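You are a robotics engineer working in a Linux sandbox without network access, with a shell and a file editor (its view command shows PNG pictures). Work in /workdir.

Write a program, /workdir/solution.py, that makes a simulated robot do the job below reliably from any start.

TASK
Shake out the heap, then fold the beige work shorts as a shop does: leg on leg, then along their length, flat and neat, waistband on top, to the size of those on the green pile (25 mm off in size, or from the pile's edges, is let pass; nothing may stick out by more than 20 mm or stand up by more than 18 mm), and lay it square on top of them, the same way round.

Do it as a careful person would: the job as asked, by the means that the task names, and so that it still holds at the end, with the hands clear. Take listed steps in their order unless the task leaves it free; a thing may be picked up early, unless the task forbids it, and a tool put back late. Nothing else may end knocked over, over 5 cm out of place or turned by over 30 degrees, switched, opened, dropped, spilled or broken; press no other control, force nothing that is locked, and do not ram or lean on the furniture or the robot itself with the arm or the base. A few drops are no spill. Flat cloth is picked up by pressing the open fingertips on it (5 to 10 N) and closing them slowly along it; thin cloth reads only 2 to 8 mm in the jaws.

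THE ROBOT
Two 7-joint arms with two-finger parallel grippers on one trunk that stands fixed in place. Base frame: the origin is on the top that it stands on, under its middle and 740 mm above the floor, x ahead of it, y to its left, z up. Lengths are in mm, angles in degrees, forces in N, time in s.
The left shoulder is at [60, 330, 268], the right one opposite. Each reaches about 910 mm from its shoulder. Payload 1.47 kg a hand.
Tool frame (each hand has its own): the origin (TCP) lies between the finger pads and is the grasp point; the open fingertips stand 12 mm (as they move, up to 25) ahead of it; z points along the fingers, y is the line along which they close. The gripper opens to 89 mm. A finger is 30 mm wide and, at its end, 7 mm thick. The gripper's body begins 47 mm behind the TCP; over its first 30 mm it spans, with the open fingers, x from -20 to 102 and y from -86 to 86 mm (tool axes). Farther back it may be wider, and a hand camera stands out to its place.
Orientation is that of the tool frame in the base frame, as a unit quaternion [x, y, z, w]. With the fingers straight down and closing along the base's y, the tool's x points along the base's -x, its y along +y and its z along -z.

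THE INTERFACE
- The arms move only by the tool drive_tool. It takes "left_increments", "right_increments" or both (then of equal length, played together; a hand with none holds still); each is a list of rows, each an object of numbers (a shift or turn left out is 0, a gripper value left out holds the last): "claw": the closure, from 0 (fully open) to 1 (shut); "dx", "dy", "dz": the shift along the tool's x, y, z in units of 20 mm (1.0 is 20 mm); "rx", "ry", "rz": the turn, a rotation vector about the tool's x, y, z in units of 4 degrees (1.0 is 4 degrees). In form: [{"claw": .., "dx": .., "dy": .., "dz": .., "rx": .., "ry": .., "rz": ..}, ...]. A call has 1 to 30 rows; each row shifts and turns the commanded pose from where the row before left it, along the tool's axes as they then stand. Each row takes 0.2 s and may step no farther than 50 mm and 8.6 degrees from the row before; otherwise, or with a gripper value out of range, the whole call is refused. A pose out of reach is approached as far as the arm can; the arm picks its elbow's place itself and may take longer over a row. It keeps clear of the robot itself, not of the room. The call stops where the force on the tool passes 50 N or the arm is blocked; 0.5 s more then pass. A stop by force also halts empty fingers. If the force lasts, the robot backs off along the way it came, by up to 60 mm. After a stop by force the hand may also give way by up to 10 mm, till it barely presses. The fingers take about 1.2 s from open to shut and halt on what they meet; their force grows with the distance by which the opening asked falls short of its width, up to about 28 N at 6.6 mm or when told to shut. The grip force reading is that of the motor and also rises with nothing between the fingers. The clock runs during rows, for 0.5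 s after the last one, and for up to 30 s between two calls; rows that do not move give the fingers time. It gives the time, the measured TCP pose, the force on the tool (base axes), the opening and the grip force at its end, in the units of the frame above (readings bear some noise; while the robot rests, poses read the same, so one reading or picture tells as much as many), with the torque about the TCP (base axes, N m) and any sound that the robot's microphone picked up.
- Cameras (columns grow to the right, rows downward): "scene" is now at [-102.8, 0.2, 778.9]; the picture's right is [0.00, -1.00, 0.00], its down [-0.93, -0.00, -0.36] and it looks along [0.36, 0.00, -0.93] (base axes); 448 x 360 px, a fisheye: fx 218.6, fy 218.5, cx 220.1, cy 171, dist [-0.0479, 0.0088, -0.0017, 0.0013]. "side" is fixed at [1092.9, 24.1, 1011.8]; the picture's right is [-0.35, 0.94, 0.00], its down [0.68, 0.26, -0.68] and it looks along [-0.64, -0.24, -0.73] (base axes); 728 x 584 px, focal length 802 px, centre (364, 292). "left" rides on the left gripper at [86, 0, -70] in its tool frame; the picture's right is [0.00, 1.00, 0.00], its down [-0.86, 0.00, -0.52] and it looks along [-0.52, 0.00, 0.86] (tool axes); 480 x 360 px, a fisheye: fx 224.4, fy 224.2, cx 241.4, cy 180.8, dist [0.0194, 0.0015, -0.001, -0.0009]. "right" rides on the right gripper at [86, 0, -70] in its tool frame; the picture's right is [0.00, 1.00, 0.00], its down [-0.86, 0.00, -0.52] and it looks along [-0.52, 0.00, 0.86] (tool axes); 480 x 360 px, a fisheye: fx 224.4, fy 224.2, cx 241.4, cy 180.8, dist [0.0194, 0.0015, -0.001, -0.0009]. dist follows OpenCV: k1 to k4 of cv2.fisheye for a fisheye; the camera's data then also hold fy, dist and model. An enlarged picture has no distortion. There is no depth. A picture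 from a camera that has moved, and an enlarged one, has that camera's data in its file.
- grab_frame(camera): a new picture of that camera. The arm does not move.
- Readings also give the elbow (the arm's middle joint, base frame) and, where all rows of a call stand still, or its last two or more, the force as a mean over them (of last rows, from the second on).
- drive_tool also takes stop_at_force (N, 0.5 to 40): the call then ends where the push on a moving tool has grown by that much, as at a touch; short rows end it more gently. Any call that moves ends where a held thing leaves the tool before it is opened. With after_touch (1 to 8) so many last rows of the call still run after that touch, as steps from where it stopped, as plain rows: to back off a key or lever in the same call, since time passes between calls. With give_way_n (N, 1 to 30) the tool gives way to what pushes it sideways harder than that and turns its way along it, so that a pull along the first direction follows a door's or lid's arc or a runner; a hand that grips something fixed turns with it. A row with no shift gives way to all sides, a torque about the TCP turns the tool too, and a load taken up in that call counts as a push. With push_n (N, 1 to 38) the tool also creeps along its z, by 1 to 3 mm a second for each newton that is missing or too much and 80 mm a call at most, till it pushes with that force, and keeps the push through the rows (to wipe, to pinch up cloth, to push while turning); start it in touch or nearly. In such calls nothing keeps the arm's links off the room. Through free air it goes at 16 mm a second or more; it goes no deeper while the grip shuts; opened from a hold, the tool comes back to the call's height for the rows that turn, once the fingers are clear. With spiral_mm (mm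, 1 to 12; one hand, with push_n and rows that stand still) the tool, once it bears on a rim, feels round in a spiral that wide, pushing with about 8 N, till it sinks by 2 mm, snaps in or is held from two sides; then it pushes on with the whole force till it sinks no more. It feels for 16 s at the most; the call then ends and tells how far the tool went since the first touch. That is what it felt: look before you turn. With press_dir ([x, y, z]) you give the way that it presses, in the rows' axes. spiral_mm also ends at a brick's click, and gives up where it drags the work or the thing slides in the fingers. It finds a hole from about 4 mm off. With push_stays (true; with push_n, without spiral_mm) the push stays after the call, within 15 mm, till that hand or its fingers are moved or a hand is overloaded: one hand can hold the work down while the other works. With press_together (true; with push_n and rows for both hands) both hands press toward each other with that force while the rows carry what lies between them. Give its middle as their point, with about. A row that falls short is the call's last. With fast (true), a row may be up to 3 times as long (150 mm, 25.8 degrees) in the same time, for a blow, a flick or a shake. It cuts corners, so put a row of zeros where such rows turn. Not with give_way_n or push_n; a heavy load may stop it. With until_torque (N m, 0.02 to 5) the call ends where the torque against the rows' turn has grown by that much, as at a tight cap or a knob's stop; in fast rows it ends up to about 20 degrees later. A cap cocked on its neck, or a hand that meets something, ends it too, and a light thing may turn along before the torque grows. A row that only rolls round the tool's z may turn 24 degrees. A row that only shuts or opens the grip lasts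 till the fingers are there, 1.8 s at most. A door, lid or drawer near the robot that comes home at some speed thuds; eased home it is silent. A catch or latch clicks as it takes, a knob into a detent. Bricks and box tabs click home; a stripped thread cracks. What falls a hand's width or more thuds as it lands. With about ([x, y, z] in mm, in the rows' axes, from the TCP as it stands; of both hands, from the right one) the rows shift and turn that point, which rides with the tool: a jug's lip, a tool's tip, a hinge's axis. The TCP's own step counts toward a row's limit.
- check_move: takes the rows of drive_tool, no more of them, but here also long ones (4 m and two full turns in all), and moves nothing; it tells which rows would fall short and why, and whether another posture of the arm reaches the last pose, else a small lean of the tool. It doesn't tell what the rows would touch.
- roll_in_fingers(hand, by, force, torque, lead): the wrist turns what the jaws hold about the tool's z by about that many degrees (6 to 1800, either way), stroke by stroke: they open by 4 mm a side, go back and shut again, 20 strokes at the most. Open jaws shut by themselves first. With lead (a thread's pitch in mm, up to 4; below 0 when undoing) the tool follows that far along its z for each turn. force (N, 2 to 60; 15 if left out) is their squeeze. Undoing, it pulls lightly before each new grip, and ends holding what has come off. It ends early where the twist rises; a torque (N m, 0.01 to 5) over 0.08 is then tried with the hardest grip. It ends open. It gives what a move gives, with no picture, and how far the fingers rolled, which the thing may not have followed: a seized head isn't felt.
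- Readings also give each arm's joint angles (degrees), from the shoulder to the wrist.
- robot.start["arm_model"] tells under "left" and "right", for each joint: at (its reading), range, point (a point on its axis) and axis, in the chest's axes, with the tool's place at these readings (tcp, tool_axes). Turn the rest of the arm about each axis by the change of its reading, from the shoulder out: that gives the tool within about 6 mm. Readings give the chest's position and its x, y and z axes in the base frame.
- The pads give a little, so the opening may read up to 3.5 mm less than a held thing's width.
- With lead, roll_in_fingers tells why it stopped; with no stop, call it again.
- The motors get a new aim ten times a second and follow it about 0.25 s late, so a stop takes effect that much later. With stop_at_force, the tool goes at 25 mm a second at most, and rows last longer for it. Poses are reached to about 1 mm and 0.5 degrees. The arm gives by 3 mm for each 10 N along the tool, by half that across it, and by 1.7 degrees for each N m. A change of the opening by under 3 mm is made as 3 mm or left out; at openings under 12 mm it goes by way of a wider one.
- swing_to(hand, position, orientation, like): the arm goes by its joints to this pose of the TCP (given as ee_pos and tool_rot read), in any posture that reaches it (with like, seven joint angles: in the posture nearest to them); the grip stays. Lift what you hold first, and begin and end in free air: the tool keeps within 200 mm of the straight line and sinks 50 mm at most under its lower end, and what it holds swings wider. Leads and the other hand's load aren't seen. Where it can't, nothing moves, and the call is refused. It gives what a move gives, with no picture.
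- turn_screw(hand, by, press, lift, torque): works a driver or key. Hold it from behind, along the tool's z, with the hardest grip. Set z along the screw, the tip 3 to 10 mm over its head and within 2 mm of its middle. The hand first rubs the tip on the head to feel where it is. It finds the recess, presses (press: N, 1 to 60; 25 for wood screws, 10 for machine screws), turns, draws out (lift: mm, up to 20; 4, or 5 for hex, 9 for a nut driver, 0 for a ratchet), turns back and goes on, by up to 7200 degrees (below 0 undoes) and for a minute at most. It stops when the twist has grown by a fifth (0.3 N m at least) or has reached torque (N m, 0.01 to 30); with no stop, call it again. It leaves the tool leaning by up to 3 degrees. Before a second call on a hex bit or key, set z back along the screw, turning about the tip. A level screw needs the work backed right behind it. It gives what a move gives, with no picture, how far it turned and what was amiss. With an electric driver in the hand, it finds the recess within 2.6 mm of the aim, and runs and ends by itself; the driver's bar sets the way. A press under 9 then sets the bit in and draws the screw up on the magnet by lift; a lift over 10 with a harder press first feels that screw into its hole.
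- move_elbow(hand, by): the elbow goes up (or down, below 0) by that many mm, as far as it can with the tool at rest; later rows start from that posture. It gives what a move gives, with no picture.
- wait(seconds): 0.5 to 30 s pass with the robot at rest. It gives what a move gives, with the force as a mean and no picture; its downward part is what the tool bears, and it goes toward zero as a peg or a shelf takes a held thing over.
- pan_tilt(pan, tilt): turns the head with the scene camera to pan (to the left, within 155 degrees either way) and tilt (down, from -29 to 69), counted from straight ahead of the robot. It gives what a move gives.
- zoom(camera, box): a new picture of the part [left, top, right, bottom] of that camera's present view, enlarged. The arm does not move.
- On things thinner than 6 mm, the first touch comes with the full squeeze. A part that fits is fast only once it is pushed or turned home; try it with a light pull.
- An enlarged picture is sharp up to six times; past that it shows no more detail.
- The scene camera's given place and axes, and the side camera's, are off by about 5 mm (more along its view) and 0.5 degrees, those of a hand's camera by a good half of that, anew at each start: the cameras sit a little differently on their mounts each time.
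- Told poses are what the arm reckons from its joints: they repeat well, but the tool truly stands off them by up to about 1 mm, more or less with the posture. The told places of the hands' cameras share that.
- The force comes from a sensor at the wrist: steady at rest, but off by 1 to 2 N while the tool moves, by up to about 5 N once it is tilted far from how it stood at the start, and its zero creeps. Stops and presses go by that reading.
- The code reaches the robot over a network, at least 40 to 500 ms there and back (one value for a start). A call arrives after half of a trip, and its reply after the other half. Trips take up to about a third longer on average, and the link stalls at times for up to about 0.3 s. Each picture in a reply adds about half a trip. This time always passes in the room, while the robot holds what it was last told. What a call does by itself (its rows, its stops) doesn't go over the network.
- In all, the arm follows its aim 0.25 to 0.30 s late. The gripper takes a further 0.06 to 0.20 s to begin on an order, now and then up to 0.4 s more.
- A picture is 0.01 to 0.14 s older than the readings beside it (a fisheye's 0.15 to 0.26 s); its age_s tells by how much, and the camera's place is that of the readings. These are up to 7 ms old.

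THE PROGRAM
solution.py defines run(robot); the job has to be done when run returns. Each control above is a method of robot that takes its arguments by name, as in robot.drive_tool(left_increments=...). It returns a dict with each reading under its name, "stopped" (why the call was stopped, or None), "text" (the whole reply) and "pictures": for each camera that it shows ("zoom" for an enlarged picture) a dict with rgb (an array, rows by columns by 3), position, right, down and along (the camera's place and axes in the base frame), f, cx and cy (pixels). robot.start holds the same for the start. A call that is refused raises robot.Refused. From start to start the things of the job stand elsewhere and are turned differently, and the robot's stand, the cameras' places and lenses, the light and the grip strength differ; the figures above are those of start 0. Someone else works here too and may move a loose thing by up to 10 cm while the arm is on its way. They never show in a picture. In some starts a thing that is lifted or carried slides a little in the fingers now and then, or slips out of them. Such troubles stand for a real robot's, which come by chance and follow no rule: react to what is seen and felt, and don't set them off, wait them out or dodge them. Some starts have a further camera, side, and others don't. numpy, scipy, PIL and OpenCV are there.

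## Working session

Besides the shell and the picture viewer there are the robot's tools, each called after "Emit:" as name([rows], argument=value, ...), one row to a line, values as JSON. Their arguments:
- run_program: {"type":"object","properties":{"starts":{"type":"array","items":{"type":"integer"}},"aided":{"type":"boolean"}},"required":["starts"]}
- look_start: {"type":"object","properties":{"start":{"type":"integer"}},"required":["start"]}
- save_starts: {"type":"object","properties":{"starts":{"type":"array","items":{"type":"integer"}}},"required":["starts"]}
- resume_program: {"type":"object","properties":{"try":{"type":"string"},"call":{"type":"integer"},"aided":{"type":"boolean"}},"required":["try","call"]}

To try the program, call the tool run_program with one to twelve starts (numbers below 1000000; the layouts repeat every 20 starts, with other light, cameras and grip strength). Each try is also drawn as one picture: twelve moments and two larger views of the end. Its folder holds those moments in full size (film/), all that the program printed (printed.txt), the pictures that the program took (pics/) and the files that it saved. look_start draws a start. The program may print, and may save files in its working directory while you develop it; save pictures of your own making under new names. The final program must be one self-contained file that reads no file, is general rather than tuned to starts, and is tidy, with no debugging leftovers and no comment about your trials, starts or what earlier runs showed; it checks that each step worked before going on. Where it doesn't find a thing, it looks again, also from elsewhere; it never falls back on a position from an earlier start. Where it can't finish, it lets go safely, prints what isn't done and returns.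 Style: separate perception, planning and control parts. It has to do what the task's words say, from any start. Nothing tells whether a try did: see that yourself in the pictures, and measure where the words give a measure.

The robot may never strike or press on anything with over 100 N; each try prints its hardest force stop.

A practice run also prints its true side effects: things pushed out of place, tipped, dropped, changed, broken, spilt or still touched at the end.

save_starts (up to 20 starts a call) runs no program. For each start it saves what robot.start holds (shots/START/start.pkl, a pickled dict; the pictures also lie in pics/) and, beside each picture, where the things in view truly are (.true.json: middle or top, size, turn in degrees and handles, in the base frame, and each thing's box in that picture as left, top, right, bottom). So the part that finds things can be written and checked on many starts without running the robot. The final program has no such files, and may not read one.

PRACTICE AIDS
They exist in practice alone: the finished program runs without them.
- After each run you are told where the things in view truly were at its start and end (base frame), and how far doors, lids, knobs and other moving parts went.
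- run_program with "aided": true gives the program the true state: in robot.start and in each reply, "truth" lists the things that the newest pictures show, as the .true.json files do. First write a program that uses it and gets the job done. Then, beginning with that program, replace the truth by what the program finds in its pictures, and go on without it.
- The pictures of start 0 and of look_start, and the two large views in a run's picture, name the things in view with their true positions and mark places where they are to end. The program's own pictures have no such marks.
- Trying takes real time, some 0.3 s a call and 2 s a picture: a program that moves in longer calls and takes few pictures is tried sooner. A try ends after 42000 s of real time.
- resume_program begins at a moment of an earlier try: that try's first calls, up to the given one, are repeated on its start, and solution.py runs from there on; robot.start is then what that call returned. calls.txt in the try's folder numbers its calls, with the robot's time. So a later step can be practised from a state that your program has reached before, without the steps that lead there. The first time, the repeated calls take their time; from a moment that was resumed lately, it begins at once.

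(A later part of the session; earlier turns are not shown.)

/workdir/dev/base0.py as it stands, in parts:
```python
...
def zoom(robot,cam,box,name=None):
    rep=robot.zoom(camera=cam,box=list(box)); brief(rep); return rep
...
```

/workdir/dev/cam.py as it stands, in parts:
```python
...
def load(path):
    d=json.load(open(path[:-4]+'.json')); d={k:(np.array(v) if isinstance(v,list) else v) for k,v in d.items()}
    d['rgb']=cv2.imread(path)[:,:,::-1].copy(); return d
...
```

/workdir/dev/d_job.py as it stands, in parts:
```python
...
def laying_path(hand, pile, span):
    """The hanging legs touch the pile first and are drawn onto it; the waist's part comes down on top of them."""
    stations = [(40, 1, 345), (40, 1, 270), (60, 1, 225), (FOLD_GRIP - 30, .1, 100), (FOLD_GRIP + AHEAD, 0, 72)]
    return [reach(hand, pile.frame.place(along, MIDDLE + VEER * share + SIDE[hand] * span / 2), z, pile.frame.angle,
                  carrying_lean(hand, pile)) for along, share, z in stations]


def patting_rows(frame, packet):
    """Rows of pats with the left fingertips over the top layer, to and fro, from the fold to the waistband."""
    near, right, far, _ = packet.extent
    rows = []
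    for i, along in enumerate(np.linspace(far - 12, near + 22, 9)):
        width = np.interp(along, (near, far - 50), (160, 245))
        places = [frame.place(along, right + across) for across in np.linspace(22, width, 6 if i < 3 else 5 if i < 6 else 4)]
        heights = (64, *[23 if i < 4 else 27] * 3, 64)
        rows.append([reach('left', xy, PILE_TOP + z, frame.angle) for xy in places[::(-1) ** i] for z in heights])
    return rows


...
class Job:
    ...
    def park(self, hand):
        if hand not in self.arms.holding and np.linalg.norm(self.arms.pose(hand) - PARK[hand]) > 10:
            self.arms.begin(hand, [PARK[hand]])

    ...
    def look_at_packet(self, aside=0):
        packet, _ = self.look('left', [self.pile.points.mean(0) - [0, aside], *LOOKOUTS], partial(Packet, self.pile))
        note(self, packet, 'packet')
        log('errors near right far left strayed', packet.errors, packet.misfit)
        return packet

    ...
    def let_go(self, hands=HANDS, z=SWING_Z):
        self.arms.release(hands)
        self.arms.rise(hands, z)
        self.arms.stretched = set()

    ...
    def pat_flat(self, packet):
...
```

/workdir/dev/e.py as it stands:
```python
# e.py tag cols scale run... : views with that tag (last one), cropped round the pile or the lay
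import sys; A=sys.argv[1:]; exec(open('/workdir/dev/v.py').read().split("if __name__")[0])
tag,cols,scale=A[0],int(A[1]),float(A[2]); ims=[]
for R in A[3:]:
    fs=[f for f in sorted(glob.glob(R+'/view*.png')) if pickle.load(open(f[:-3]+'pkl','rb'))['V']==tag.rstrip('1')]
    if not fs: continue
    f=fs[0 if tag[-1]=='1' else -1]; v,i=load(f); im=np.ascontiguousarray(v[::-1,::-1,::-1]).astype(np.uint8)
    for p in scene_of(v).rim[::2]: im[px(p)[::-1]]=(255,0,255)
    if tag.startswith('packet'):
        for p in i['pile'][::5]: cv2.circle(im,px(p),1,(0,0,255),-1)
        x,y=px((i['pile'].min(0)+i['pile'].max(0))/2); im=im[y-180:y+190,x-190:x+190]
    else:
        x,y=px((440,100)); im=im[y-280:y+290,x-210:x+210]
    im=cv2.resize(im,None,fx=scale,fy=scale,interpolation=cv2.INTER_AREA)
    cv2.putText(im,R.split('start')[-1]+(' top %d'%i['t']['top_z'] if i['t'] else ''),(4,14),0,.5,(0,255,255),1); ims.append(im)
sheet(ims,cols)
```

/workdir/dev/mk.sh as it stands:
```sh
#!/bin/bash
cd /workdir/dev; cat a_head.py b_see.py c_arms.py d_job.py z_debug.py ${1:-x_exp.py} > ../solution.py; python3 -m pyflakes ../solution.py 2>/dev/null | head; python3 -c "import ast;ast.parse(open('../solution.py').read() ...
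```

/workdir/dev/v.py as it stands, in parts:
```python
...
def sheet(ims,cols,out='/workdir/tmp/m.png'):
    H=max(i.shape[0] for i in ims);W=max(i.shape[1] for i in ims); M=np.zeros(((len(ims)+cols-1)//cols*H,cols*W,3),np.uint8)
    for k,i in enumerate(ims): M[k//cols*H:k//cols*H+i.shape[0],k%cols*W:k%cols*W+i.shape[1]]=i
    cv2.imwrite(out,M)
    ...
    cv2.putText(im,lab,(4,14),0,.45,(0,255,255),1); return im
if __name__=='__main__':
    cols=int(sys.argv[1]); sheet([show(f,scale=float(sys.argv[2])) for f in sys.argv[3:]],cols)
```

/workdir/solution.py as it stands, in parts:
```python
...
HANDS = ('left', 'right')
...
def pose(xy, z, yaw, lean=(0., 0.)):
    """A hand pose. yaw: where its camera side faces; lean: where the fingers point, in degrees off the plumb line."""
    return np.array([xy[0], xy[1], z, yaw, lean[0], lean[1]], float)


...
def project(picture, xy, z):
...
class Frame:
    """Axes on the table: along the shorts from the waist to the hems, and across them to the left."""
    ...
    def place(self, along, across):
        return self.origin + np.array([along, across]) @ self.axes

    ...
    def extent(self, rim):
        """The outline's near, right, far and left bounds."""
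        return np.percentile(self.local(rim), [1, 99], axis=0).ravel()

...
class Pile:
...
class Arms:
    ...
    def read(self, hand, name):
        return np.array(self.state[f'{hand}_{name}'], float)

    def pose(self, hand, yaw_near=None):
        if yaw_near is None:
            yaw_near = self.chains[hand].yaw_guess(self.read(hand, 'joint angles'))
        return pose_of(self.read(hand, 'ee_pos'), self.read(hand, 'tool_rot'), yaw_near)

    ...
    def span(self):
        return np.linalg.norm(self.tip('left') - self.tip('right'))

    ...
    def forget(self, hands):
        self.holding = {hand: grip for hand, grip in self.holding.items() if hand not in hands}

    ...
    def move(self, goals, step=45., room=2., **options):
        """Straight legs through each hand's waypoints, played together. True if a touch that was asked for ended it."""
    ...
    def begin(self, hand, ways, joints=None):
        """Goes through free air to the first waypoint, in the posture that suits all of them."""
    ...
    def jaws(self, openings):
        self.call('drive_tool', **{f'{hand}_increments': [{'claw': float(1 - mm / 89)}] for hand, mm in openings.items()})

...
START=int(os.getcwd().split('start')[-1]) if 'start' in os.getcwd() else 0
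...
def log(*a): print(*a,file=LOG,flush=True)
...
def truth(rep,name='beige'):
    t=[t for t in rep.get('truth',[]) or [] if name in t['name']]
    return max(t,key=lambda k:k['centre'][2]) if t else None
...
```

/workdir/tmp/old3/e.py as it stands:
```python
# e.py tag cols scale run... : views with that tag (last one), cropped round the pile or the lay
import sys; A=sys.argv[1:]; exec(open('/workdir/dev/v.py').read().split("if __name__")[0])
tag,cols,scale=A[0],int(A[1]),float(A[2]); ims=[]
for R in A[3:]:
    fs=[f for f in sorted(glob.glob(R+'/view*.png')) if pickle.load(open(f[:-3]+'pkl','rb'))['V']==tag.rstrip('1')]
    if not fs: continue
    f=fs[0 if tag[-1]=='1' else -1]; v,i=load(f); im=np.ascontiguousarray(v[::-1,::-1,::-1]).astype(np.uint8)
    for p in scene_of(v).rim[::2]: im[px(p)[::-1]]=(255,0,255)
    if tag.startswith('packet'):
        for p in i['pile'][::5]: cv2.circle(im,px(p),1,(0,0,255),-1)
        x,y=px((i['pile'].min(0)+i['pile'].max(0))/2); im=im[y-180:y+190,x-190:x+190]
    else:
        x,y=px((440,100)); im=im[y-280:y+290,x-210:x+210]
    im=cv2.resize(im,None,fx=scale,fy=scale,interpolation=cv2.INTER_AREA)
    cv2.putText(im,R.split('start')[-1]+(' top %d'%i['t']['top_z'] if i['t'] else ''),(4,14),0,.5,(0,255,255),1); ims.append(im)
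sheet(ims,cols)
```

```bash
cd /workdir; python3 -c "
import cv2
for s in (102,114,116,113): print(cv2.imread('runs/037_start%d/film.png'%s).shape)"; cat dev/x_p.py; ls runs | grep -v "_start[0-9]*$"; ls runs/032*; ls runs/*/side*.png
```

```text
(1000, 1280, 3)
(1000, 1280, 3)
(1000, 1280, 3)
(1000, 1280, 3)
def setup(robot):
    if 'arm_model' not in robot.start:
        S=pickle.load(open('/workdir/shots/3/start.pkl','rb')); robot.start['arm_model']=S['arm_model']; log('borrowed model')
    return Job(robot)
def side(job,robot,F):
    a=job.arms
    a.begin('right',[pose(F.place(200,-130),105,10,(15,80))]); a.jaws({'right':85}); rep=robot.grab_frame(camera='right'); brief(rep); w=rep['pictures']['right']
    uv=np.vstack([project(w,np.array([F.place(s,c) for s in (-20,290) for c in (0,290)]),z) for z in (0,90)])
    robot.zoom(camera='right',box=np.r_[np.maximum(uv.min(0),0),np.minimum(uv.max(0),[480,360])].astype(int).tolist())
def press(job,robot,h,xy,f,yaw=0):
    a=job.arms
    a.move({h:[reach(h,xy,125,yaw)]}); a.move({h:[reach(h,xy,95,yaw)]})
    a.call('drive_tool',push_n=f,**{h+'_increments':[{'claw':1.}]*10})
    a.call('wait',seconds=1)
    a.move({h:[a.pose(h)+[0,0,1,0,0,0]]}) if 0 else None
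    try: a.move({h:[reach(h,xy,135,yaw)]})
    except Setback: a.move({h:[reach(h,xy,125,yaw)]})
    brief(robot.grab_frame(camera=h))
def run(robot):
    job=setup(robot); a=job.arms; F=Frame(np.array([333.5,313.5]),1.)
    job.park('left'); side(job,robot,F); job.park('right')
    a.begin('left',[reach('left',F.place(230,30),160,90)]); a.jaws({'left':0})
    for s,c in ((245,15),(248,55),(248,95),(246,135),(243,175),(238,215),(232,250)): log('press',s,c); press(job,robot,'left',F.place(s,c),25,90)
    job.park('left'); side(job,robot,F)
calls.txt
film.png
log.txt
printed.txt
side1.pkl
side1.png
solution.py
runs/032_start7/side1.png
```

View /workdir/runs/037_start114/film.png

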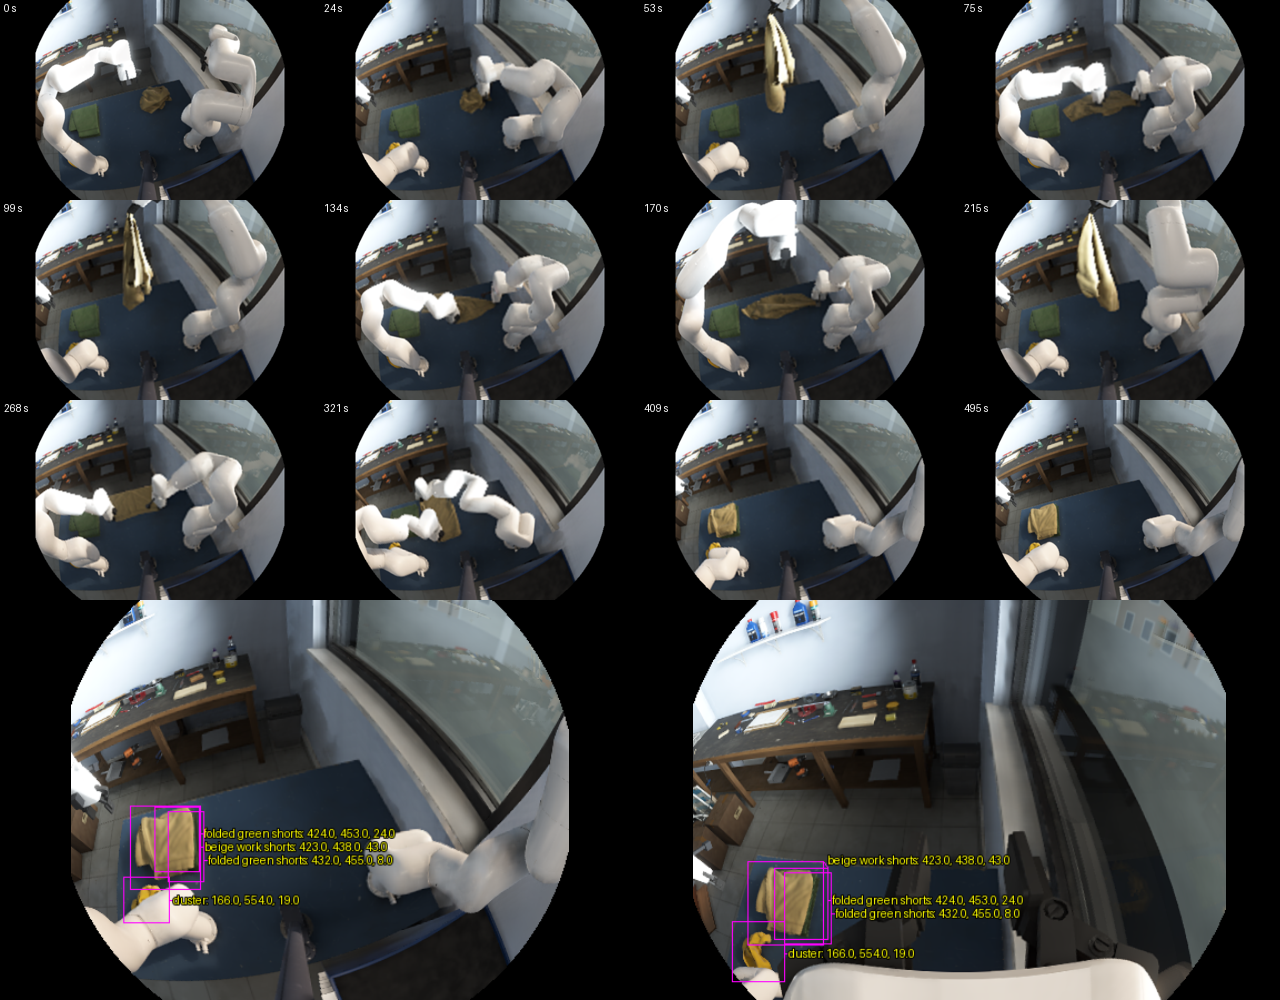

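```bash
cd /workdir; for s in 101 112 105 110 102 113 114 116; do echo == $s; awk '/^F2/{f=1} f; /^DONE/{exit}' runs/037_start$s/log.txt | grep "^   own\|HARD\|passed its limit" | sed 's/^   own //; s/neck.*top/top/; s/F\[.*//' | cut -c1-200;  awk '/^F2/{f=1} f&&/^span/{print p; exit} {p=$0}' runs/037_start$s/log.txt | grep -o " w[0-9.]*" | tr '\n' ' '; grep "^pile" runs/037_start$s/log.txt | tail -1; done; grep -v "^t=" runs/032_start7/log.txt | cut -c1-200; python3 -c "
import pickle; print(pickle.load(open('runs/037_start114/view10.pkl','rb'))['t']); print(pickle.load(open('runs/037_start114/view10.pkl','rb'))['green'])"
```

```text
== 101
[[380, 592, 35], [342, 609, 45], [301, 538, 39], [269, 470, 57]] top 85.0 corners [[533, 563, 60], [342, 609, 45], [254, 330, 42], [505, 298, 50]]
t=277.9 r=4198 drive L[496, 440, 66, -7, 0, 0] 
HARD PAT
[[384, 592, 35], [347, 609, 46], [305, 537, 39], [283, 473, 59]] top 78.0 corners [[542, 566, 48], [347, 609, 46], [260, 332, 48], [516, 299, 43]]
[[385, 591, 35], [347, 609, 46], [304, 537, 39], [282, 468, 58]] top 77.0 corners [[542, 566, 51], [347, 609, 46], [257, 328, 46], [516, 298, 42]]
[[384, 591, 35], [346, 608, 46], [303, 538, 39], [273, 470, 51]] top 69.0 corners [[541, 566, 51], [346, 608, 46], [256, 320, 36], [515, 298, 42]]
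 w5.2  w8.0  w pile [231.1 312.8] -7.0 [ -0.5  -1.5 276.1 304.2]
== 112
[[352, 573, 33], [332, 586, 43], [289, 498, 40], [289, 455, 51]] top 72.0 corners [[537, 303, 48], [523, 564, 43], [332, 586, 43], [287, 303, 42]]
t=297.6 r=4474 drive L[476, 489, 67, -1, 0, 0] 
HARD PAT
[[358, 575, 33], [338, 588, 44], [293, 498, 40], [301, 452, 55]] top 69.0 corners [[543, 555, 52], [338, 588, 44], [290, 303, 42], [544, 300, 42]]
[[358, 571, 34], [338, 587, 45], [291, 496, 40], [301, 455, 52]] top 63.0 corners [[544, 555, 51], [338, 587, 45], [288, 303, 40], [544, 299, 43]]
[[357, 570, 34], [338, 586, 45], [290, 497, 38], [295, 455, 48]] top 60.0 corners [[544, 555, 51], [338, 586, 45], [291, 296, 43], [543, 299, 43]]
 w3.8  w3.2  w pile [267.9 296.8] -1.0 [ -0.6  -2.1 276.1 304. ]
== 105
[[441, 600, 34], [403, 592, 40], [343, 489, 41], [359, 479, 53]] top 77.0 corners [[610, 583, 41], [403, 592, 40], [363, 319, 49], [595, 310, 63]]
[[446, 600, 34], [407, 591, 42], [347, 489, 42], [366, 479, 53]] top 63.0 corners [[615, 585, 30], [407, 591, 42], [366, 319, 39], [612, 315, 54]]
[[446, 600, 34], [407, 591, 42], [347, 488, 42], [367, 477, 53]] top 64.0 corners [[619, 580, 51], [407, 591, 42], [367, 314, 47], [612, 314, 54]]
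[[445, 600, 34], [407, 591, 42], [345, 490, 39], [364, 479, 53]] top 64.0 corners [[611, 314, 54], [605, 594, 42], [407, 591, 42], [365, 308, 40]]
 w4.4  w4.8  w pile [340.9 313.9] -1.0 [ -0.6  -0.8 274.9 302.6]
== 110
[[417, 638, 29], [381, 608, 38], [367, 529, 37], [354, 477, 65]] top 86.0 corners [[593, 595, 51], [421, 650, 28], [362, 344, 52], [584, 322, 55]]
t=365.6 r=5074 drive L[535, 561, 66, 1, 0, 0] 
HARD PAT
[[422, 638, 30], [385, 606, 38], [370, 527, 39], [370, 481, 70]] top 83.0 corners [[614, 587, 44], [426, 650, 29], [366, 347, 55], [588, 316, 42]]
[[420, 635, 32], [385, 605, 39], [365, 528, 39], [372, 480, 69]] top 78.0 corners [[614, 588, 44], [423, 647, 31], [364, 346, 55], [583, 313, 40]]
[[419, 634, 32], [383, 602, 40], [362, 529, 40], [362, 484, 54]] top 66.0 corners [[613, 588, 45], [423, 647, 32], [356, 343, 43], [583, 313, 40]]
 w3.6  w7.9  w pile [339.3 318.6] 1.0 [ -0.9  -1.2 273.7 302.7]
== 102
[[346, 562, 34], [305, 574, 36], [266, 498, 38], [261, 445, 46]] top 79.0 corners [[509, 545, 50], [305, 574, 36], [271, 294, 52], [503, 289, 61]]
[[351, 563, 34], [309, 573, 38], [269, 496, 38], [274, 451, 45]] top 73.0 corners [[521, 546, 35], [309, 573, 38], [276, 295, 44], [492, 278, 52]]
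[[351, 563, 34], [309, 573, 38], [269, 496, 38], [272, 449, 43]] top 72.0 corners [[521, 546, 34], [309, 573, 38], [277, 293, 41], [491, 277, 52]]
[[351, 563, 34], [308, 573, 38], [268, 496, 38], [268, 450, 43]] top 72.0 corners [[520, 545, 34], [308, 573, 38], [273, 288, 46], [491, 277, 53]]
 w4.0  w10.0  w pile [255.4 269.4] 2.5 [ -0.6  -0.8 274.5 302.9]
== 113
[[435, 567, 34], [400, 585, 34], [378, 489, 34], [365, 446, 64]] top 80.0 corners [[627, 303, 49], [606, 571, 36], [400, 585, 34], [384, 292, 44]]
t=465.1 r=8070 drive L[558, 391, 67, 4, 0, 0] 
HARD PAT
[[443, 569, 34], [409, 585, 36], [386, 487, 34], [381, 448, 67]] top 76.0 corners [[629, 550, 46], [409, 585, 36], [390, 291, 45], [625, 292, 42]]
t=477.9 r=8350 drive L[531, 352, 67, 4, 0, 0] 
HARD PAT
[[444, 569, 34], [409, 585, 36], [383, 486, 34], [378, 447, 64]] top 69.0 corners [[624, 291, 43], [613, 567, 29], [409, 585, 36], [387, 288, 43]]
[[443, 569, 34], [408, 585, 36], [382, 487, 34], [370, 450, 52]] top 63.0 corners [[623, 291, 44], [613, 566, 29], [408, 585, 36], [384, 283, 37]]
 w3.6  w2.4  w pile [358.3 276.5] 3.5 [ -0.5  -0.7 273.7 300.8]
== 114
[[381, 587, 34], [326, 587, 34], [354, 490, 40], [295, 465, 60]] top 84.0 corners [[558, 326, 57], [531, 576, 38], [326, 587, 34], [300, 310, 53]]
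[[389, 591, 34], [330, 587, 35], [355, 489, 41], [295, 471, 60]] top 75.0 corners [[557, 323, 41], [541, 566, 43], [330, 587, 35], [297, 315, 54]]
[[389, 591, 34], [330, 587, 37], [355, 489, 42], [292, 469, 57]] top 77.0 corners [[556, 322, 43], [541, 567, 43], [330, 587, 37], [294, 315, 53]]
[[389, 591, 34], [329, 587, 37], [357, 484, 41], [281, 468, 40]] top 79.0 corners [[554, 322, 46], [540, 567, 44], [329, 587, 37], [282, 311, 36]]
 w5.2  w2.3  w pile [283.5 298.6] -0.5 [ -0.8  -1.4 274.  301.8]
== 116
[[414, 595, 36], [398, 597, 47], [312, 512, 40], [328, 480, 61]] top 80.0 corners [[579, 563, 35], [398, 597, 47], [316, 322, 39], [584, 325, 51]]
[[422, 597, 37], [404, 597, 48], [317, 512, 43], [344, 485, 63]] top 76.0 corners [[600, 544, 47], [404, 597, 48], [318, 325, 43], [586, 326, 41]]
[[422, 597, 37], [404, 597, 48], [317, 512, 43], [344, 485, 62]] top 75.0 corners [[599, 545, 47], [404, 597, 48], [316, 324, 41], [586, 326, 41]]
[[421, 597, 37], [404, 597, 48], [315, 514, 39], [340, 487, 49]] top 74.0 corners [[599, 545, 47], [404, 597, 48], [315, 323, 39], [585, 325, 42]]
 w6.1  w9.1  w pile [312.7 302. ] -2.5 [ -1.   -1.1 275.8 305. ]
SIDE
   own [[433, 544, 33], [395, 531, 33], [368, 434, 39], [359, 399, 49]] neck [368.0, 248.0, 34.0] open 0.31 top 68.0 corners [[603, 247, 38], [600, 514, 33], [395, 531, 33], [367, 238, 36]]
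ROW 258
TOP 67.0
ROW 232
TOP 64.0
ROW 204
TOP 63.0
ROW 176
TOP 64.0
ROW 146
TOP 64.0
ROW 116
{'name': 'beige work shorts', 'centre': [423.0, 438.0, 43.0], 'corners': [[554.0, 322.0, 46.0], [540.0, 567.0, 44.0], [329.0, 587.0, 37.0], [282.0, 311.0, 36.0]], 'top_z': 79.0, 'own_corners': [[389.0, 591.0, 34.0], [329.0, 587.0, 37.0], [357.0, 484.0, 41.0], [281.0, 468.0, 40.0]], 'lies_open': 0.32, 'neck': [290.0, 330.0, 33.0]}
{'name': 'folded green shorts', 'centre': [424.0, 453.0, 24.0], 'size': [317.0, 278.0, 16.0], 'yaw': 92.0, 'tilt': 0, 'foot_top_z': [16.0, 32.0]}
```

View /workdir/runs/032_start7/side1.png

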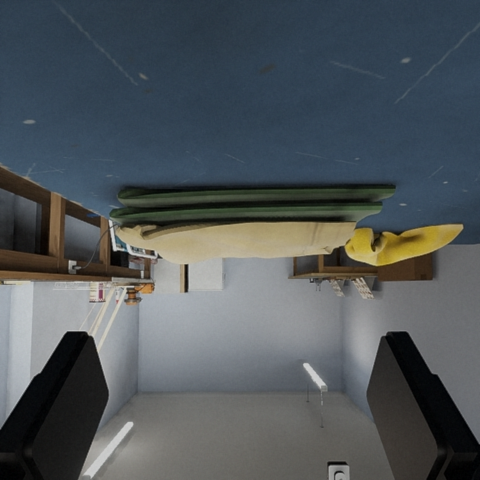

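```bash
cd /workdir; cat > tmp/t_f2.py <<'E'
import re,glob,os,time
for R in sorted(glob.glob('runs/0*_start*')):
    try: L=open(R+'/log.txt').read().split('\n')
    except: continue
    i=next((k for k,l in enumerate(L) if l.startswith('F2')),None)
    if i is None: continue
    ws=None; tops=[]; miss=0; span=None; F=None; prev=None; conf=[]
    for l in L[i:]:
        if l.startswith('MISS') and not span: miss+=1
        if l.startswith('confirm') and not span: conf.append(re.findall(r'\[[^\]]*\]',l)[-1])
        if l.startswith('span') and not span: span=float(l.split()[1]); ws=re.findall(r' w([\d.]+)',prev)
        if l.startswith('t='):
            m=re.findall(r'[LR](\[[^\]]*\]) F(\[[^\]]*\]) w([\d.]+)',l)
            if span and not F and len(m)==2 and eval(m[0][0])[2]<90: F=[(eval(k[0])[2],k[1]) for k in m]
            prev=l
        m=re.search(r' top ([\d.]+)',l)
        if m and span: tops.append(int(float(m.group(1))))
    src=open(R+'/solution.py').read(); g=re.findall(r"Grip\('right', edges\['right'\][^)]*\)",src)
    print(R[5:],'w',ws,'miss',miss,'span',span and round(span),'tops',tops[:6],F,g[-1][28:] if g else '')
E
python3 tmp/t_f2.py | cut -c1-200; for d in runs/02[0-9]* runs/03[0-2]*; do echo $d $(date -r $d/solution.py +%d.%H:%M) $(date -r $d/film.png +%H:%M) $(grep -o "^t=[0-9.]* r=[0-9]*" $d/log.txt 2>/dev/null | sed -n '1p;$p' | tr '\n' ' '); done | awk -F_ '!s[$1]++'
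```

```text
019_start4 w None miss 0 span None tops [] None 
020_start10 w None miss 0 span None tops [] None 
025_start10 w None miss 0 span None tops [] None 
026_start10 w None miss 0 span None tops [] None , Bite(32., 10., 10., 5.)
027_start10 w None miss 0 span None tops [] None , Bite(32., 10., 10., 5.)
028_start10 w None miss 0 span None tops [] None , Bite(32., 10., 10., 5.)
031_start0 w ['4.8', '4.0'] miss 0 span 202 tops [351, 77] [(73, '[-0.5  0.   0.8]'), (75, '[-0.4  1.4  0.4]')] , SCOOP)
031_start1 w ['4.3', '4.3'] miss 0 span 203 tops [351, 74, 70, 70, 70, 69] [(72, '[-1.4 -0.4  1.7]'), (74, '[-1.6  1.2  2.4]')] , SCOOP)
031_start10 w ['6.2', '3.5'] miss 0 span 203 tops [353, 79] [(73, '[0.4 0.5 0.1]'), (74, '[-0.1  0.   0.1]')] , SCOOP)
031_start4 w ['6.8', '4.0'] miss 0 span 199 tops [345, 76, 65, 65, 64, 60] [(73, '[-0.6  0.2  1.1]'), (75, '[-1.   0.6  0.8]')] , SCOOP)
031_start5 w ['3.1', '3.6'] miss 0 span 201 tops [353, 84] [(72, '[ 0.6 -0.1  0.4]'), (74, '[-1.3 -0.3  2. ]')] , SCOOP)
031_start7 w ['6.0', '4.4'] miss 0 span 195 tops [352, 82, 68, 68, 68, 68] [(74, '[-1.1 -1.   1. ]'), (74, '[-1.2  0.8  1.5]')] , SCOOP)
031_start8 w ['5.3', '3.7'] miss 0 span 202 tops [350, 77, 71, 71, 71, 64] [(73, '[-0.8  0.2 -0.1]'), (70, '[-0.6 -0.7  0.6]')] , SCOOP)
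033_start22 w ['4.0', '4.0'] miss 0 span 216 tops [79, 77, 67, 67] [(71, '[ 0.5 -0.2 -0.2]'), (73, '[-0.5  0.   1.1]')] , SCOOP)
033_start23 w ['4.0', '2.4'] miss 1 span 218 tops [79, 73, 64, 60] [(72, '[-0.7  0.5  1.3]'), (73, '[-0.6 -0.2  1.9]')] , SCOOP)
033_start32 w ['4.1', '3.7'] miss 0 span 214 tops [77, 63, 61, 61] [(72, '[-0.7  0.5  0.6]'), (75, '[-0.1  0.3  0.5]')] , SCOOP)
033_start33 w ['4.8', '9.5'] miss 0 span 224 tops [79, 75, 65, 64] [(73, '[-0.7 -0.5  0.7]'), (73, '[-1.7  1.1  0.3]')] , SCOOP)
033_start39 w ['3.6', '3.6'] miss 2 span 214 tops [77, 75, 68, 64] [(72, '[-0.9 -0.4  1.1]'), (74, '[-1.4  0.5  0.9]')] , SCOOP)
033_start41 w ['4.1', '3.3'] miss 0 span 209 tops [81, 68, 68, 69] [(73, '[-1.4 -2.1  1.1]'), (74, '[-0.7  1.3  1.5]')] , SCOOP)
034_start49 w ['3.5', '4.1'] miss 0 span 215 tops [66, 103, 60, 59, 57, 57] [(41, '[ 0.2 -0.2  0.7]'), (850, '[-0.2  0.9 -1.1]')] , SCOOP)
035_start73 w ['3.6', '3.6'] miss 0 span 218 tops [77, 65, 83, 83, 77, 70] [(41, '[ 0.4  0.2 -0.4]'), (850, '[-0.2 -0.2  0.3]')] , SCOOP)
035_start79 w ['4.1', '9.1'] miss 0 span 217 tops [86, 86, 86, 80, 65, 90] [(74, '[-1.1 -1.7  1.8]'), (73, '[-1.2  0.5  0.7]')] , SCOOP)
037_start101 w ['5.2', '8.0'] miss 0 span 219 tops [85, 78, 77, 69, 69, 69] [(73, '[-0.4 -0.4  1.3]'), (72, '[-0.7  0.9  0.8]')] , SCOOP)
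037_start102 w ['4.0', '10.0'] miss 0 span 221 tops [79, 73, 72, 72] [(73, '[-0.8 -1.1  1.4]'), (73, '[-1.   1.1  0.5]')] , SCOOP)
037_start105 w ['4.4', '4.8'] miss 0 span 199 tops [77, 63, 64, 64, 64, 64] [(73, '[-0.6  0.1  1.2]'), (73, '[-1.5  0.3  1. ]')] , SCOOP)
037_start109 w ['3.6', '3.6'] miss 0 span 216 tops [80, 41, 64, 73, 24] [(40, '[ 0.4  0.3 -0.4]'), (46, '[ 0.2  1.1 -0.5]')] , SCOOP)
037_start110 w ['3.6', '7.9'] miss 0 span 223 tops [86, 83, 78, 66, 66, 66] [(73, '[ 0.8 -0.6  0.6]'), (73, '[-1.1  0.8  0.8]')] , SCOOP)
037_start112 w ['3.8', '3.2'] miss 0 span 219 tops [72, 69, 63, 60, 60, 60] [(71, '[-0.7 -0.2  1. ]'), (73, '[-1.6  1.2  2. ]')] , SCOOP)
037_start113 w ['3.6', '2.4'] miss 0 span 232 tops [80, 76, 69, 63] [(72, '[-0.7 -0.3  1. ]'), (73, '[-0.2 -0.1  1.1]')] , SCOOP)
037_start114 w ['5.2', '2.3'] miss 1 span 212 tops [84, 75, 77, 79] [(73, '[-2.2 -2.   4.6]'), (73, '[-0.1  3.   1. ]')] , SCOOP)
037_start116 w ['6.1', '9.1'] miss 1 span 200 tops [80, 76, 75, 74] [(73, '[-2.6 -2.4  4.2]'), (74, '[-0.5  2.2  0.5]')] , SCOOP)
runs/020_start10 01.23:20 00:00 t=166.3 r=728 t=277.6 r=1202
runs/021_start10 01.23:51 00:00 t=219.2 r=136 t=294.4 r=445
runs/022_start10 02.00:01 00:00 t=219.6 r=3 t=293.6 r=341
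runs/023_start10 02.00:08 00:00 t=219.7 r=4 t=288.5 r=1014
runs/024_start10 02.00:43 00:00 t=219.7 r=4 t=301.5 r=778
runs/025_start10 02.00:59 00:00 t=166.3 r=2 t=281.9 r=1085
runs/026_start10 02.01:38 00:00 t=166.3 r=2 t=302.4 r=724
runs/027_start10 02.02:02 00:00 t=166.3 r=2 t=261.8 r=443
runs/028_start10 02.02:17 00:00 t=231.7 r=265 t=301.8 r=590
runs/029_start10 02.02:28 00:00 t=294.9 r=373 t=317.3 r=460
runs/030_start10 02.02:37 00:00 t=294.9 r=2 t=391.8 r=745
runs/031_start0 02.03:08 00:00 t=4.6 r=4 t=202.7 r=3080
runs/032_start7 02.05:30 00:00 t=272.3 r=1624 t=329.1 r=2002
```

```bash
cd /workdir; head -3 runs/037_start102/calls.txt | cut -c1-200; for s in 102 114; do awk '/^F2/{f=1} f; /^VIEW.*packet/{exit}' runs/037_start$s/log.txt | sed 's/|.*//; s/^   own.*top/   top/; s/ corners.*//' | cut -c1-170 | grep -v pair_room | ( [ $s = 102 ] && cat || head -1); done; awk '{split($0,a," ")} 1' runs/037_start102/calls.txt | cut -c1-60 | sed -n '150,185p'; python3 dev/e.py packet1 4 .9 runs/031_start{5,0,10,8} runs/033_start{23,39,33,41}
```

```text
1 3.3 s swing_to
2 7.0 s swing_to
3 8.1 s drive_tool
F2 [array([441.2, -67. ]), array([454.4, 189.7])]
t=269.2 r=3715 swing L[330, 470, 400, 0, 0, 0] F[-0.3  0.1  0. ] w79.5 g0 m148 R[442, -72, 180, -4, 0, 5] F[-0.2 -0.4  0. ] w80.5 g0 m73  
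t=271.5 r=3717 swing L[451, 206, 180, 9, 2, -10] F[-0.3  0.1 -0.1] w79.5 g0 m121 R[442, -72, 180, -4, 0, 5] F[-0.2 -0.3  0. ] w80.5 g0 m73  
t=272.8 r=3719 drive L[451, 206, 180, 9, 2, -10] F[-0.3  0.1 -0.3] w69.5 g0 m121 R[442, -72, 180, -4, 0, 5] F[-0.2 -0.3 -0.1] w70.5 g0 m73  
confirm right [441.2 -67. ] [0.4 0. ] 20
confirm left [454.4 189.7] [-0.9  4. ] 20
t=277.8 r=3729 drive L[451, 206, 180, 9, 2, -10] F[-0.2  0.  -0.2] w41.5 g0 m121 R[442, -72, 181, -4, 0, 5] F[ 0.2 -0.3  0.1] w32.5 g0 m73  
t=279.5 r=3738 drive L[454, 186, 40, 9, 1, -10] F[-0.2 -0.1 -0.1] w41.5 g0 m124 R[442, -60, 40, -4, 0, 5] F[ 0.  -0.3  0.4] w32.5 g0 m105  
t=283.4 r=3845 drive L[459, 163, 27, 9, 2, -10] F[0.2 2.1 7.7] w4.0 g28 m129 R[444, -50, 29, -4, 1, 5] F[-0.4 -1.3  6.3] w10.5 g24 m105  
t=284.4 r=3877 drive L[458, 164, 32, 9, 2, -10] F[0.7 0.1 1. ] w4.0 g28 m128 R[443, -50, 34, -4, 1, 5] F[ 0.6 -0.4  0.7] w10.0 g23 m105  
t=288.3 r=3977 drive L[464, 168, 349, -3, 1, -25] F[-0.1 -0.4 -2.1] w4.0 g28 m125 R[454, -49, 349, -3, -1, 6] F[ 0.1 -0.1 -1.1] w10.0 g22 m72  
t=290.4 r=4023 drive L[466, 191, 350, -3, 1, -25] F[-0.1 -2.1 -2.1] w4.0 g28 m124 R[453, -47, 349, -3, -1, 6] F[-0.2  1.5 -0.8] w10.0 g23 m73 stopped in row 4 (left hand)
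span 220.82286731799547
t=293.7 r=4103 drive L[285, 528, 345, 2, 1, -25] F[ 0.  -1.3 -2.2] w4.0 g28 m126 R[292, 289, 345, 3, 3, 14] F[-0.2  0.4 -1. ] w10.0 g22 m105  
t=297.6 r=4219 drive L[473, 522, 73, 2, 1, -25] F[-0.8 -1.1  1.4] w4.0 g28 m111 R[481, 285, 73, 2, 5, 14] F[-1.   1.1  0.5] w10.0 g22 m105  
t=299.1 r=4270 drive L[473, 522, 72, 2, 1, -25] F[-0.1  0.1 -0.2] w40.0 g0 m111 R[481, 284, 73, 2, 5, 14] F[-0.3 -0.8  0.2] w40.0 g0 m105  
t=300.5 r=4302 drive L[472, 552, 135, 2, 1, -25] F[-0.1  0.1 -0.8] w40.0 g0 m101 R[474, 267, 140, 2, 5, 14] F[-0.4 -0.4 -0.2] w40.0 g0 m105  
t=302.0 r=4303 drive L[471, 552, 220, 3, 0, 0] F[-0.5 -0.3  0.5] w40.0 g0 m49 R[470, 261, 219, 3, 8, 12] F[-0.4 -0.1 -0.5] w40.0 g0 m105  
t=305.4 r=4306 swing L[471, 552, 220, 3, 0, 0] F[-0.2  0.2  0. ] w40.0 g0 m49 R[251, -335, 850, 0, 70, 0] F[-0.3  0.7 -0.8] w40.0 g0 m50  
t=307.8 r=4309 swing L[286, 414, 490, 0, 15, 0] F[-0.3  0.  -0.3] w40.0 g0 m165 R[251, -335, 850, 0, 70, 0] F[-0.5  0.6 -0.7] w40.0 g0 m50  
t=309.5 r=4311 drive L[286, 414, 490, 0, 15, 0] F[-0.3  0.  -0.3] w80.0 g0 m164 R[251, -335, 850, 0, 70, 0] F[-0.4  0.5 -0.8] w40.0 g0 m50  
VIEW 7 packet t=310
F2 [array([428.2, -20. ]), array([422.1, 242.2])]
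150 235.1 s drive_tool
151 236.4 s drive_tool
152 242.5 s drive_tool
153 244.0 s drive_tool
154 245.5 s drive_tool
155 247.2 s drive_tool
156 250.8 s swing_to
157 253.7 s swing_to
158 255.2 s drive_tool
159 255.3 s grab_frame
160 255.8 s zoom
161 258.2 s swing_to
162 260.8 s swing_to
163 262.3 s drive_tool
164 262.4 s grab_frame
165 263.9 s zoom
166 264.1 s zoom
167 269.2 s swing_to
168 271.5 s swing_to
169 272.8 s drive_tool
170 272.9 s grab_frame
171 273.1 s zoom
172 274.6 s grab_frame
173 274.8 s zoom
174 277.8 s drive_tool
175 279.5 s drive_tool
176 283.4 s drive_tool
177 284.4 s drive_tool
178 288.3 s drive_tool
179 290.4 s drive_tool
180 293.7 s drive_tool
181 297.6 s drive_tool
182 299.1 s drive_tool
183 300.5 s drive_tool
184 302.0 s drive_tool
185 305.4 s swing_to
```

View /workdir/tmp/m.png

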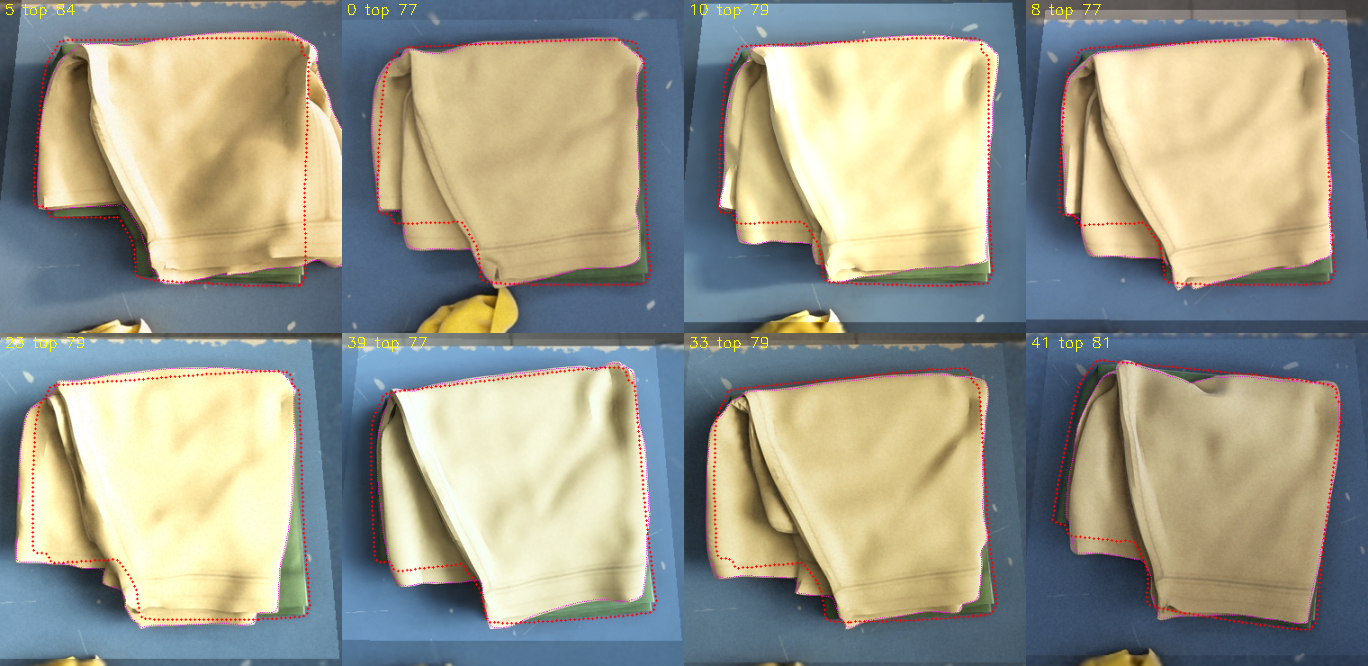

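```bash
cd /workdir; grep -n " 391.8 s\| 348.6 s" runs/037_start114/calls.txt; cat > dev/x_r.py <<'E'
def vary(): pass
def trouble(*a,**k): pass
import glob
def resume(robot):
    job=Job(robot); f=[f for f in sorted(glob.glob('/workdir/runs/037_start%d/view*.pkl'%START)) if pickle.load(open(f,'rb'))['V']=='half'][-1]; i=pickle.load(open(f,'rb'))
    p=job.pile=Pile.__new__(Pile); p.frame=Frame(*i['frame']); p.rim=p.points=i['pile']; p.extent=p.frame.extent(p.rim); job.edge=i['edge']
    return job,job.arms,p.frame
NP=[0]
def snap(job,hand,box,tag):
    rep=job.robot.zoom(camera=hand,box=box); p=rep['pictures']['zoom']; NP[0]+=1; cv2.imwrite('snap%02d_%s.png'%(NP[0],tag),p['rgb'][...,::-1]); t=truth(rep); log('SNAP',tag,t and t['top_z']); return p
def hands(job,tag):
    for h in HANDS: snap(job,h,[110,110,370,330],tag+h[0])
def side(job):
    a=job.arms; F=job.pile.frame; job.park('left'); P=lambda z:pose(F.place(140,-230),z,F.angle-90,55*F.axes[1])
    a.begin('right',[P(190),P(115)]); a.jaws({'right':89}); a.move({'right':[P(115)]})
    p=snap(job,'right',[130,130,350,210],'raw'); S=np.arange(-30,310,.5); Z=np.arange(110,0,-.5)
    uv=np.array([project(p,F.origin+np.stack([S,0*S+120],-1)@F.axes,z) for z in Z],np.float32); im=cv2.remap(p['rgb'],uv[...,0],uv[...,1],cv2.INTER_CUBIC)[...,::-1].copy()
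    for z in (32,50,66): im[int((110-z)*2),::6]=(0,0,255)
    cv2.imwrite('snap%02d_side.png'%NP[0],im); log('cam',p['position']); a.move({'right':[P(220)]}); job.park('right')
def _run(robot):
    job,a,F=resume(robot); pile=job.pile; a.holding={h:None for h in HANDS}; a.stretched={'right'}; span=a.span()
    hands(job,'carry')
    ways={h:laying_path(h,pile,span)[1:-1]+laying_path(h,pile,span-8)[-1:] for h in HANDS}
    a.move(ways,step=25); hands(job,'laid')
    a.forget(HANDS); a.jaws({h:a.read(h,'width')+14 for h in HANDS}); hands(job,'open')
    a.move({h:[laying_path(h,pile,span+70)[-1],laying_path(h,pile,span+90)[-1]+[0,0,40,0,0,0]] for h in HANDS},step=10); hands(job,'wiped')
    job.let_go(z=220)
    p=job.look_at_packet(); side(job); job.pat_flat(p); job.look_at_packet(); side(job)
E
python3 - <<'E'
s=open('/workdir/dev/d_job.py').read()
s=s.replace("[23 if i < 4 else 27] * 3","[26 if i < 4 else 28] * 3")
open('/workdir/dev/d_job.py','w').write(s)
E
dev/mk.sh x_r.py; python3 tmp/undef.py solution.py
```

```text
194:194 348.6 s swing_to
219:219 391.8 s drive_tool
unused globals []
unused members []
unknown members []
```

Emit:
resume_program(try="037_start102", call=180, aided=true)

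```text
start 102: the program ran to its end; ended at 423 s after 69 calls; force stops 0; side effects: none; picture: runs/038_start102/film.png
truly, at the start (base frame, mm): beige work shorts middle [338.0, -270.0, 30.0], its own corners (two of the hem, then the upper outer ends) [[388.0, -273.0, 1.0], [369.0, -163.0, 1.0], [251.0, -155.0, 4.0], [244.0, -299.0, 3.0]], the middle of its top edge [304.0, -193.0, 1.0], 19% lying open
truly, at the end (base frame, mm): beige work shorts middle [402.0, 423.0, 43.0], its own corners (two of the hem, then the upper outer ends) [[339.0, 562.0, 34.0], [300.0, 572.0, 37.0], [268.0, 502.0, 37.0], [271.0, 453.0, 43.0]], the middle of its top edge [276.0, 316.0, 34.0], 30% lying open; folded green shorts middle [390.0, 431.0, 24.0], turned 95.0 degrees; folded green shorts middle [397.0, 430.0, 8.0], turned 92.0 degrees; duster middle [116.0, 554.0, 19.0], its own corners [[198.0, 500.0, 4.0], [130.0, 561.0, 1.0], [146.0, 602.0, 25.0], [34.0, 445.0, 2.0]], 28% lying open
```

Emit:
resume_program(try="037_start114", call=219, aided=true)

```text
start 114: the program ran to its end; ended at 521 s after 69 calls; force stops 0; side effects: none; picture: runs/039_start114/film.png
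truly, at the start (base frame, mm): beige work shorts middle [471.0, -200.0, 30.0], its own corners (two of the hem, then the upper outer ends) [[519.0, -214.0, 1.0], [528.0, -103.0, 1.0], [415.0, -67.0, 4.0], [374.0, -205.0, 3.0]], the middle of its top edge [458.0, -117.0, 1.0], 19% lying open
truly, at the end (base frame, mm): beige work shorts middle [431.0, 443.0, 43.0], its own corners (two of the hem, then the upper outer ends) [[381.0, 587.0, 34.0], [324.0, 589.0, 27.0], [350.0, 502.0, 41.0], [290.0, 475.0, 42.0]], the middle of its top edge [301.0, 322.0, 34.0], 31% lying open; folded green shorts middle [424.0, 453.0, 24.0], turned 92.0 degrees; folded green shorts middle [432.0, 455.0, 8.0], turned 89.0 degrees; duster middle [166.0, 554.0, 19.0], its own corners [[248.0, 500.0, 4.0], [180.0, 561.0, 1.0], [196.0, 603.0, 25.0], [84.0, 445.0, 2.0]], 28% lying open
```

```bash
cd /workdir; for d in 038_start102 039_start114; do date -r runs/$d/film.png; sed 's/|.*//; s/^   own.*top/   top/; s/ corners.*//' runs/$d/log.txt | awk 'NR<16 || !/^t=/' | cut -c1-170; tail -1 runs/$d/log.txt | cut -c1-30; done; cat > tmp/sn.py <<'E'
import sys,glob,cv2,numpy as np
exec(open('/workdir/dev/v.py').read().split("if __name__")[0])
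cols,scale=int(sys.argv[1]),float(sys.argv[2]); ims=[]
for f in sys.argv[3:]:
    im=cv2.resize(cv2.imread(f),None,fx=scale,fy=scale,interpolation=cv2.INTER_AREA); cv2.putText(im,f.split('/')[-2][:3]+' '+f.split('/')[-1][4:-4],(4,14),0,.5,(0,255,255),1); ims.append(im)
sheet(ims,cols)
E
python3 tmp/sn.py 2 1 runs/03[89]_*/snap*side.png; cp tmp/m.png tmp/m1.png; python3 dev/e.py packet1 2 1 runs/03[89]_*; cp tmp/m.png tmp/m2.png; python3 dev/e.py packet 2 1 runs/03[89]_*; python3 -c "
import cv2,numpy as np
a,b,c=[cv2.imread('tmp/%s.png'%n) for n in ('m1','m2','m')]; t=np.hstack([b,c]); a=np.pad(a,((0,0),(0,t.shape[1]-a.shape[1]),(0,0))); cv2.imwrite('tmp/m1.png',np.vstack([a,t]))"; python3 tmp/sn.py 4 .7 runs/038_*/snap0[1-8]*.png
```

```text
Thu Jan  1 00:00:00 UTC 1970
SNAP carryl 342.0
SNAP carryr 342.0
t=298.0 r=1633 drive L[472, 519, 72, 2, 1, -25] F[-0.8 -0.6  0.6] w4.0 g28 m111 R[482, 288, 73, 2, 5, 14] F[-1.   0.6  1. ] w10.0 g22 m105  
SNAP laidl 78.0
SNAP laidr 78.0
t=299.6 r=1653 drive L[472, 518, 72, 2, 1, -25] F[-0.1 -0.3  0.9] w17.5 g0 m110 R[481, 287, 73, 2, 5, 14] F[-0.3 -0.7  0.2] w24.0 g0 m105  
SNAP openl 82.0
SNAP openr 82.0
t=302.6 r=1681 drive L[471, 568, 112, 2, 1, -25] F[-0.2 -0.1 -0.8] w18.0 g0 m109 R[485, 241, 112, 3, 1, 8] F[-0.1 -0.4 -0.1] w24.0 g0 m105  
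SNAP wipedl 77.0
SNAP wipedr 77.0
t=304.5 r=1683 drive L[471, 568, 112, 2, 1, -25] F[-0.2  0.  -0.8] w40.0 g0 m109 R[485, 241, 112, 3, 1, 8] F[-0.2 -0.3  0. ] w40.0 g0 m105  
t=305.9 r=1684 drive L[469, 597, 176, 2, 1, -25] F[ 0.1 -0.1 -0.9] w40.0 g0 m103 R[483, 232, 181, 3, 1, 8] F[-0.1 -0.4 -0.2] w40.0 g0 m105  
t=307.4 r=1685 drive L[469, 598, 219, 2, 0, 0] F[ 0.  -0.3  0.1] w40.0 g0 m60 R[481, 228, 220, 3, 6, 8] F[ 0.  -0.4  0. ] w40.0 g0 m105  
t=310.8 r=1688 swing L[470, 598, 219, 2, 0, 0] F[-0.2  0.   0. ] w40.0 g0 m61 R[251, -335, 849, 0, 70, 0] F[-0.3  0.5 -0.9] w40.0 g0 m50  
VIEW 1 packet t=315
   top 77.0
errors near right far left strayed [-0.2  7.1 -1.6  3.6  0. ] 7.0947645054670305
SNAP raw 77.0
cam [411.7 -61.2  83.7]
   top 74.0
   top 74.0
VIEW 2 packet t=410
   top 74.0
errors near right far left strayed [6.4 4.7 3.5 3.4 0. ] 6.389407700256328
SNAP raw 74.0
cam [409.1 -60.2  83.7]
t=423.3 r=2121 swing L[330, 47
Thu Jan  1 00:00:00 UTC 1970
SNAP carryl 345.0
SNAP carryr 344.0
t=396.2 r=1891 drive L[514, 532, 73, -1, 0, -25] F[-1.3 -0.5  3. ] w5.2 g28 m122 R[506, 306, 73, 0, 11, 22] F[0.1 1.7 1.1] w2.3 g27 m105  
SNAP laidl 77.0
SNAP laidr 77.0
t=397.7 r=1912 drive L[514, 532, 73, -1, 0, -25] F[-0.5  0.3  2. ] w18.9 g0 m122 R[506, 306, 73, 0, 11, 22] F[0.5 1.  0.7] w16.4 g0 m105  
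SNAP openl 82.0
SNAP openr 82.0
t=400.7 r=1944 drive L[514, 580, 112, -1, 0, -25] F[-0.4  0.2  1.1] w19.2 g0 m121 R[509, 262, 111, -1, 6, 13] F[0.3 1.3 0.6] w16.4 g0 m105  
SNAP wipedl 86.0
SNAP wipedr 86.0
t=402.4 r=1950 drive L[514, 580, 111, -1, 0, -25] F[-0.3  0.4  1.1] w40.0 g0 m121 R[509, 262, 112, -1, 6, 13] F[0.3 1.3 0.6] w39.6 g0 m105  
t=404.0 r=1951 drive L[515, 610, 175, -1, 0, -25] F[-0.3 -0.2  0.9] w40.0 g0 m117 R[502, 246, 180, -1, 6, 13] F[0.5 1.1 1. ] w39.6 g0 m105  
t=405.4 r=1952 drive L[514, 610, 220, 0, 0, 0] F[0.1 0.3 0.5] w40.0 g0 m88 R[499, 241, 219, 0, 8, 11] F[0.  0.5 0.2] w39.6 g0 m105  
t=407.9 r=1954 swing L[514, 610, 220, 0, 0, 0] F[-0.1  0.4  0.1] w40.0 g0 m88 R[250, -335, 849, 0, 70, 0] F[-0.2  1.4  0.8] w39.6 g0 m49  
VIEW 1 packet t=412
   top 86.0
errors near right far left strayed [-7.  13.8  6.4  2.2  0. ] 13.803255441643087
SNAP raw 86.0
cam [420.7 -39.6  84.7]
   top 69.0
   top 70.0
VIEW 2 packet t=507
   top 70.0
errors near right far left strayed [-7.3  9.8  9.9  1.2  0. ] 17.222105366346273
SNAP raw 70.0
cam [420.4 -39.1  83. ]
t=520.8 r=2501 swing L[330, 47
```

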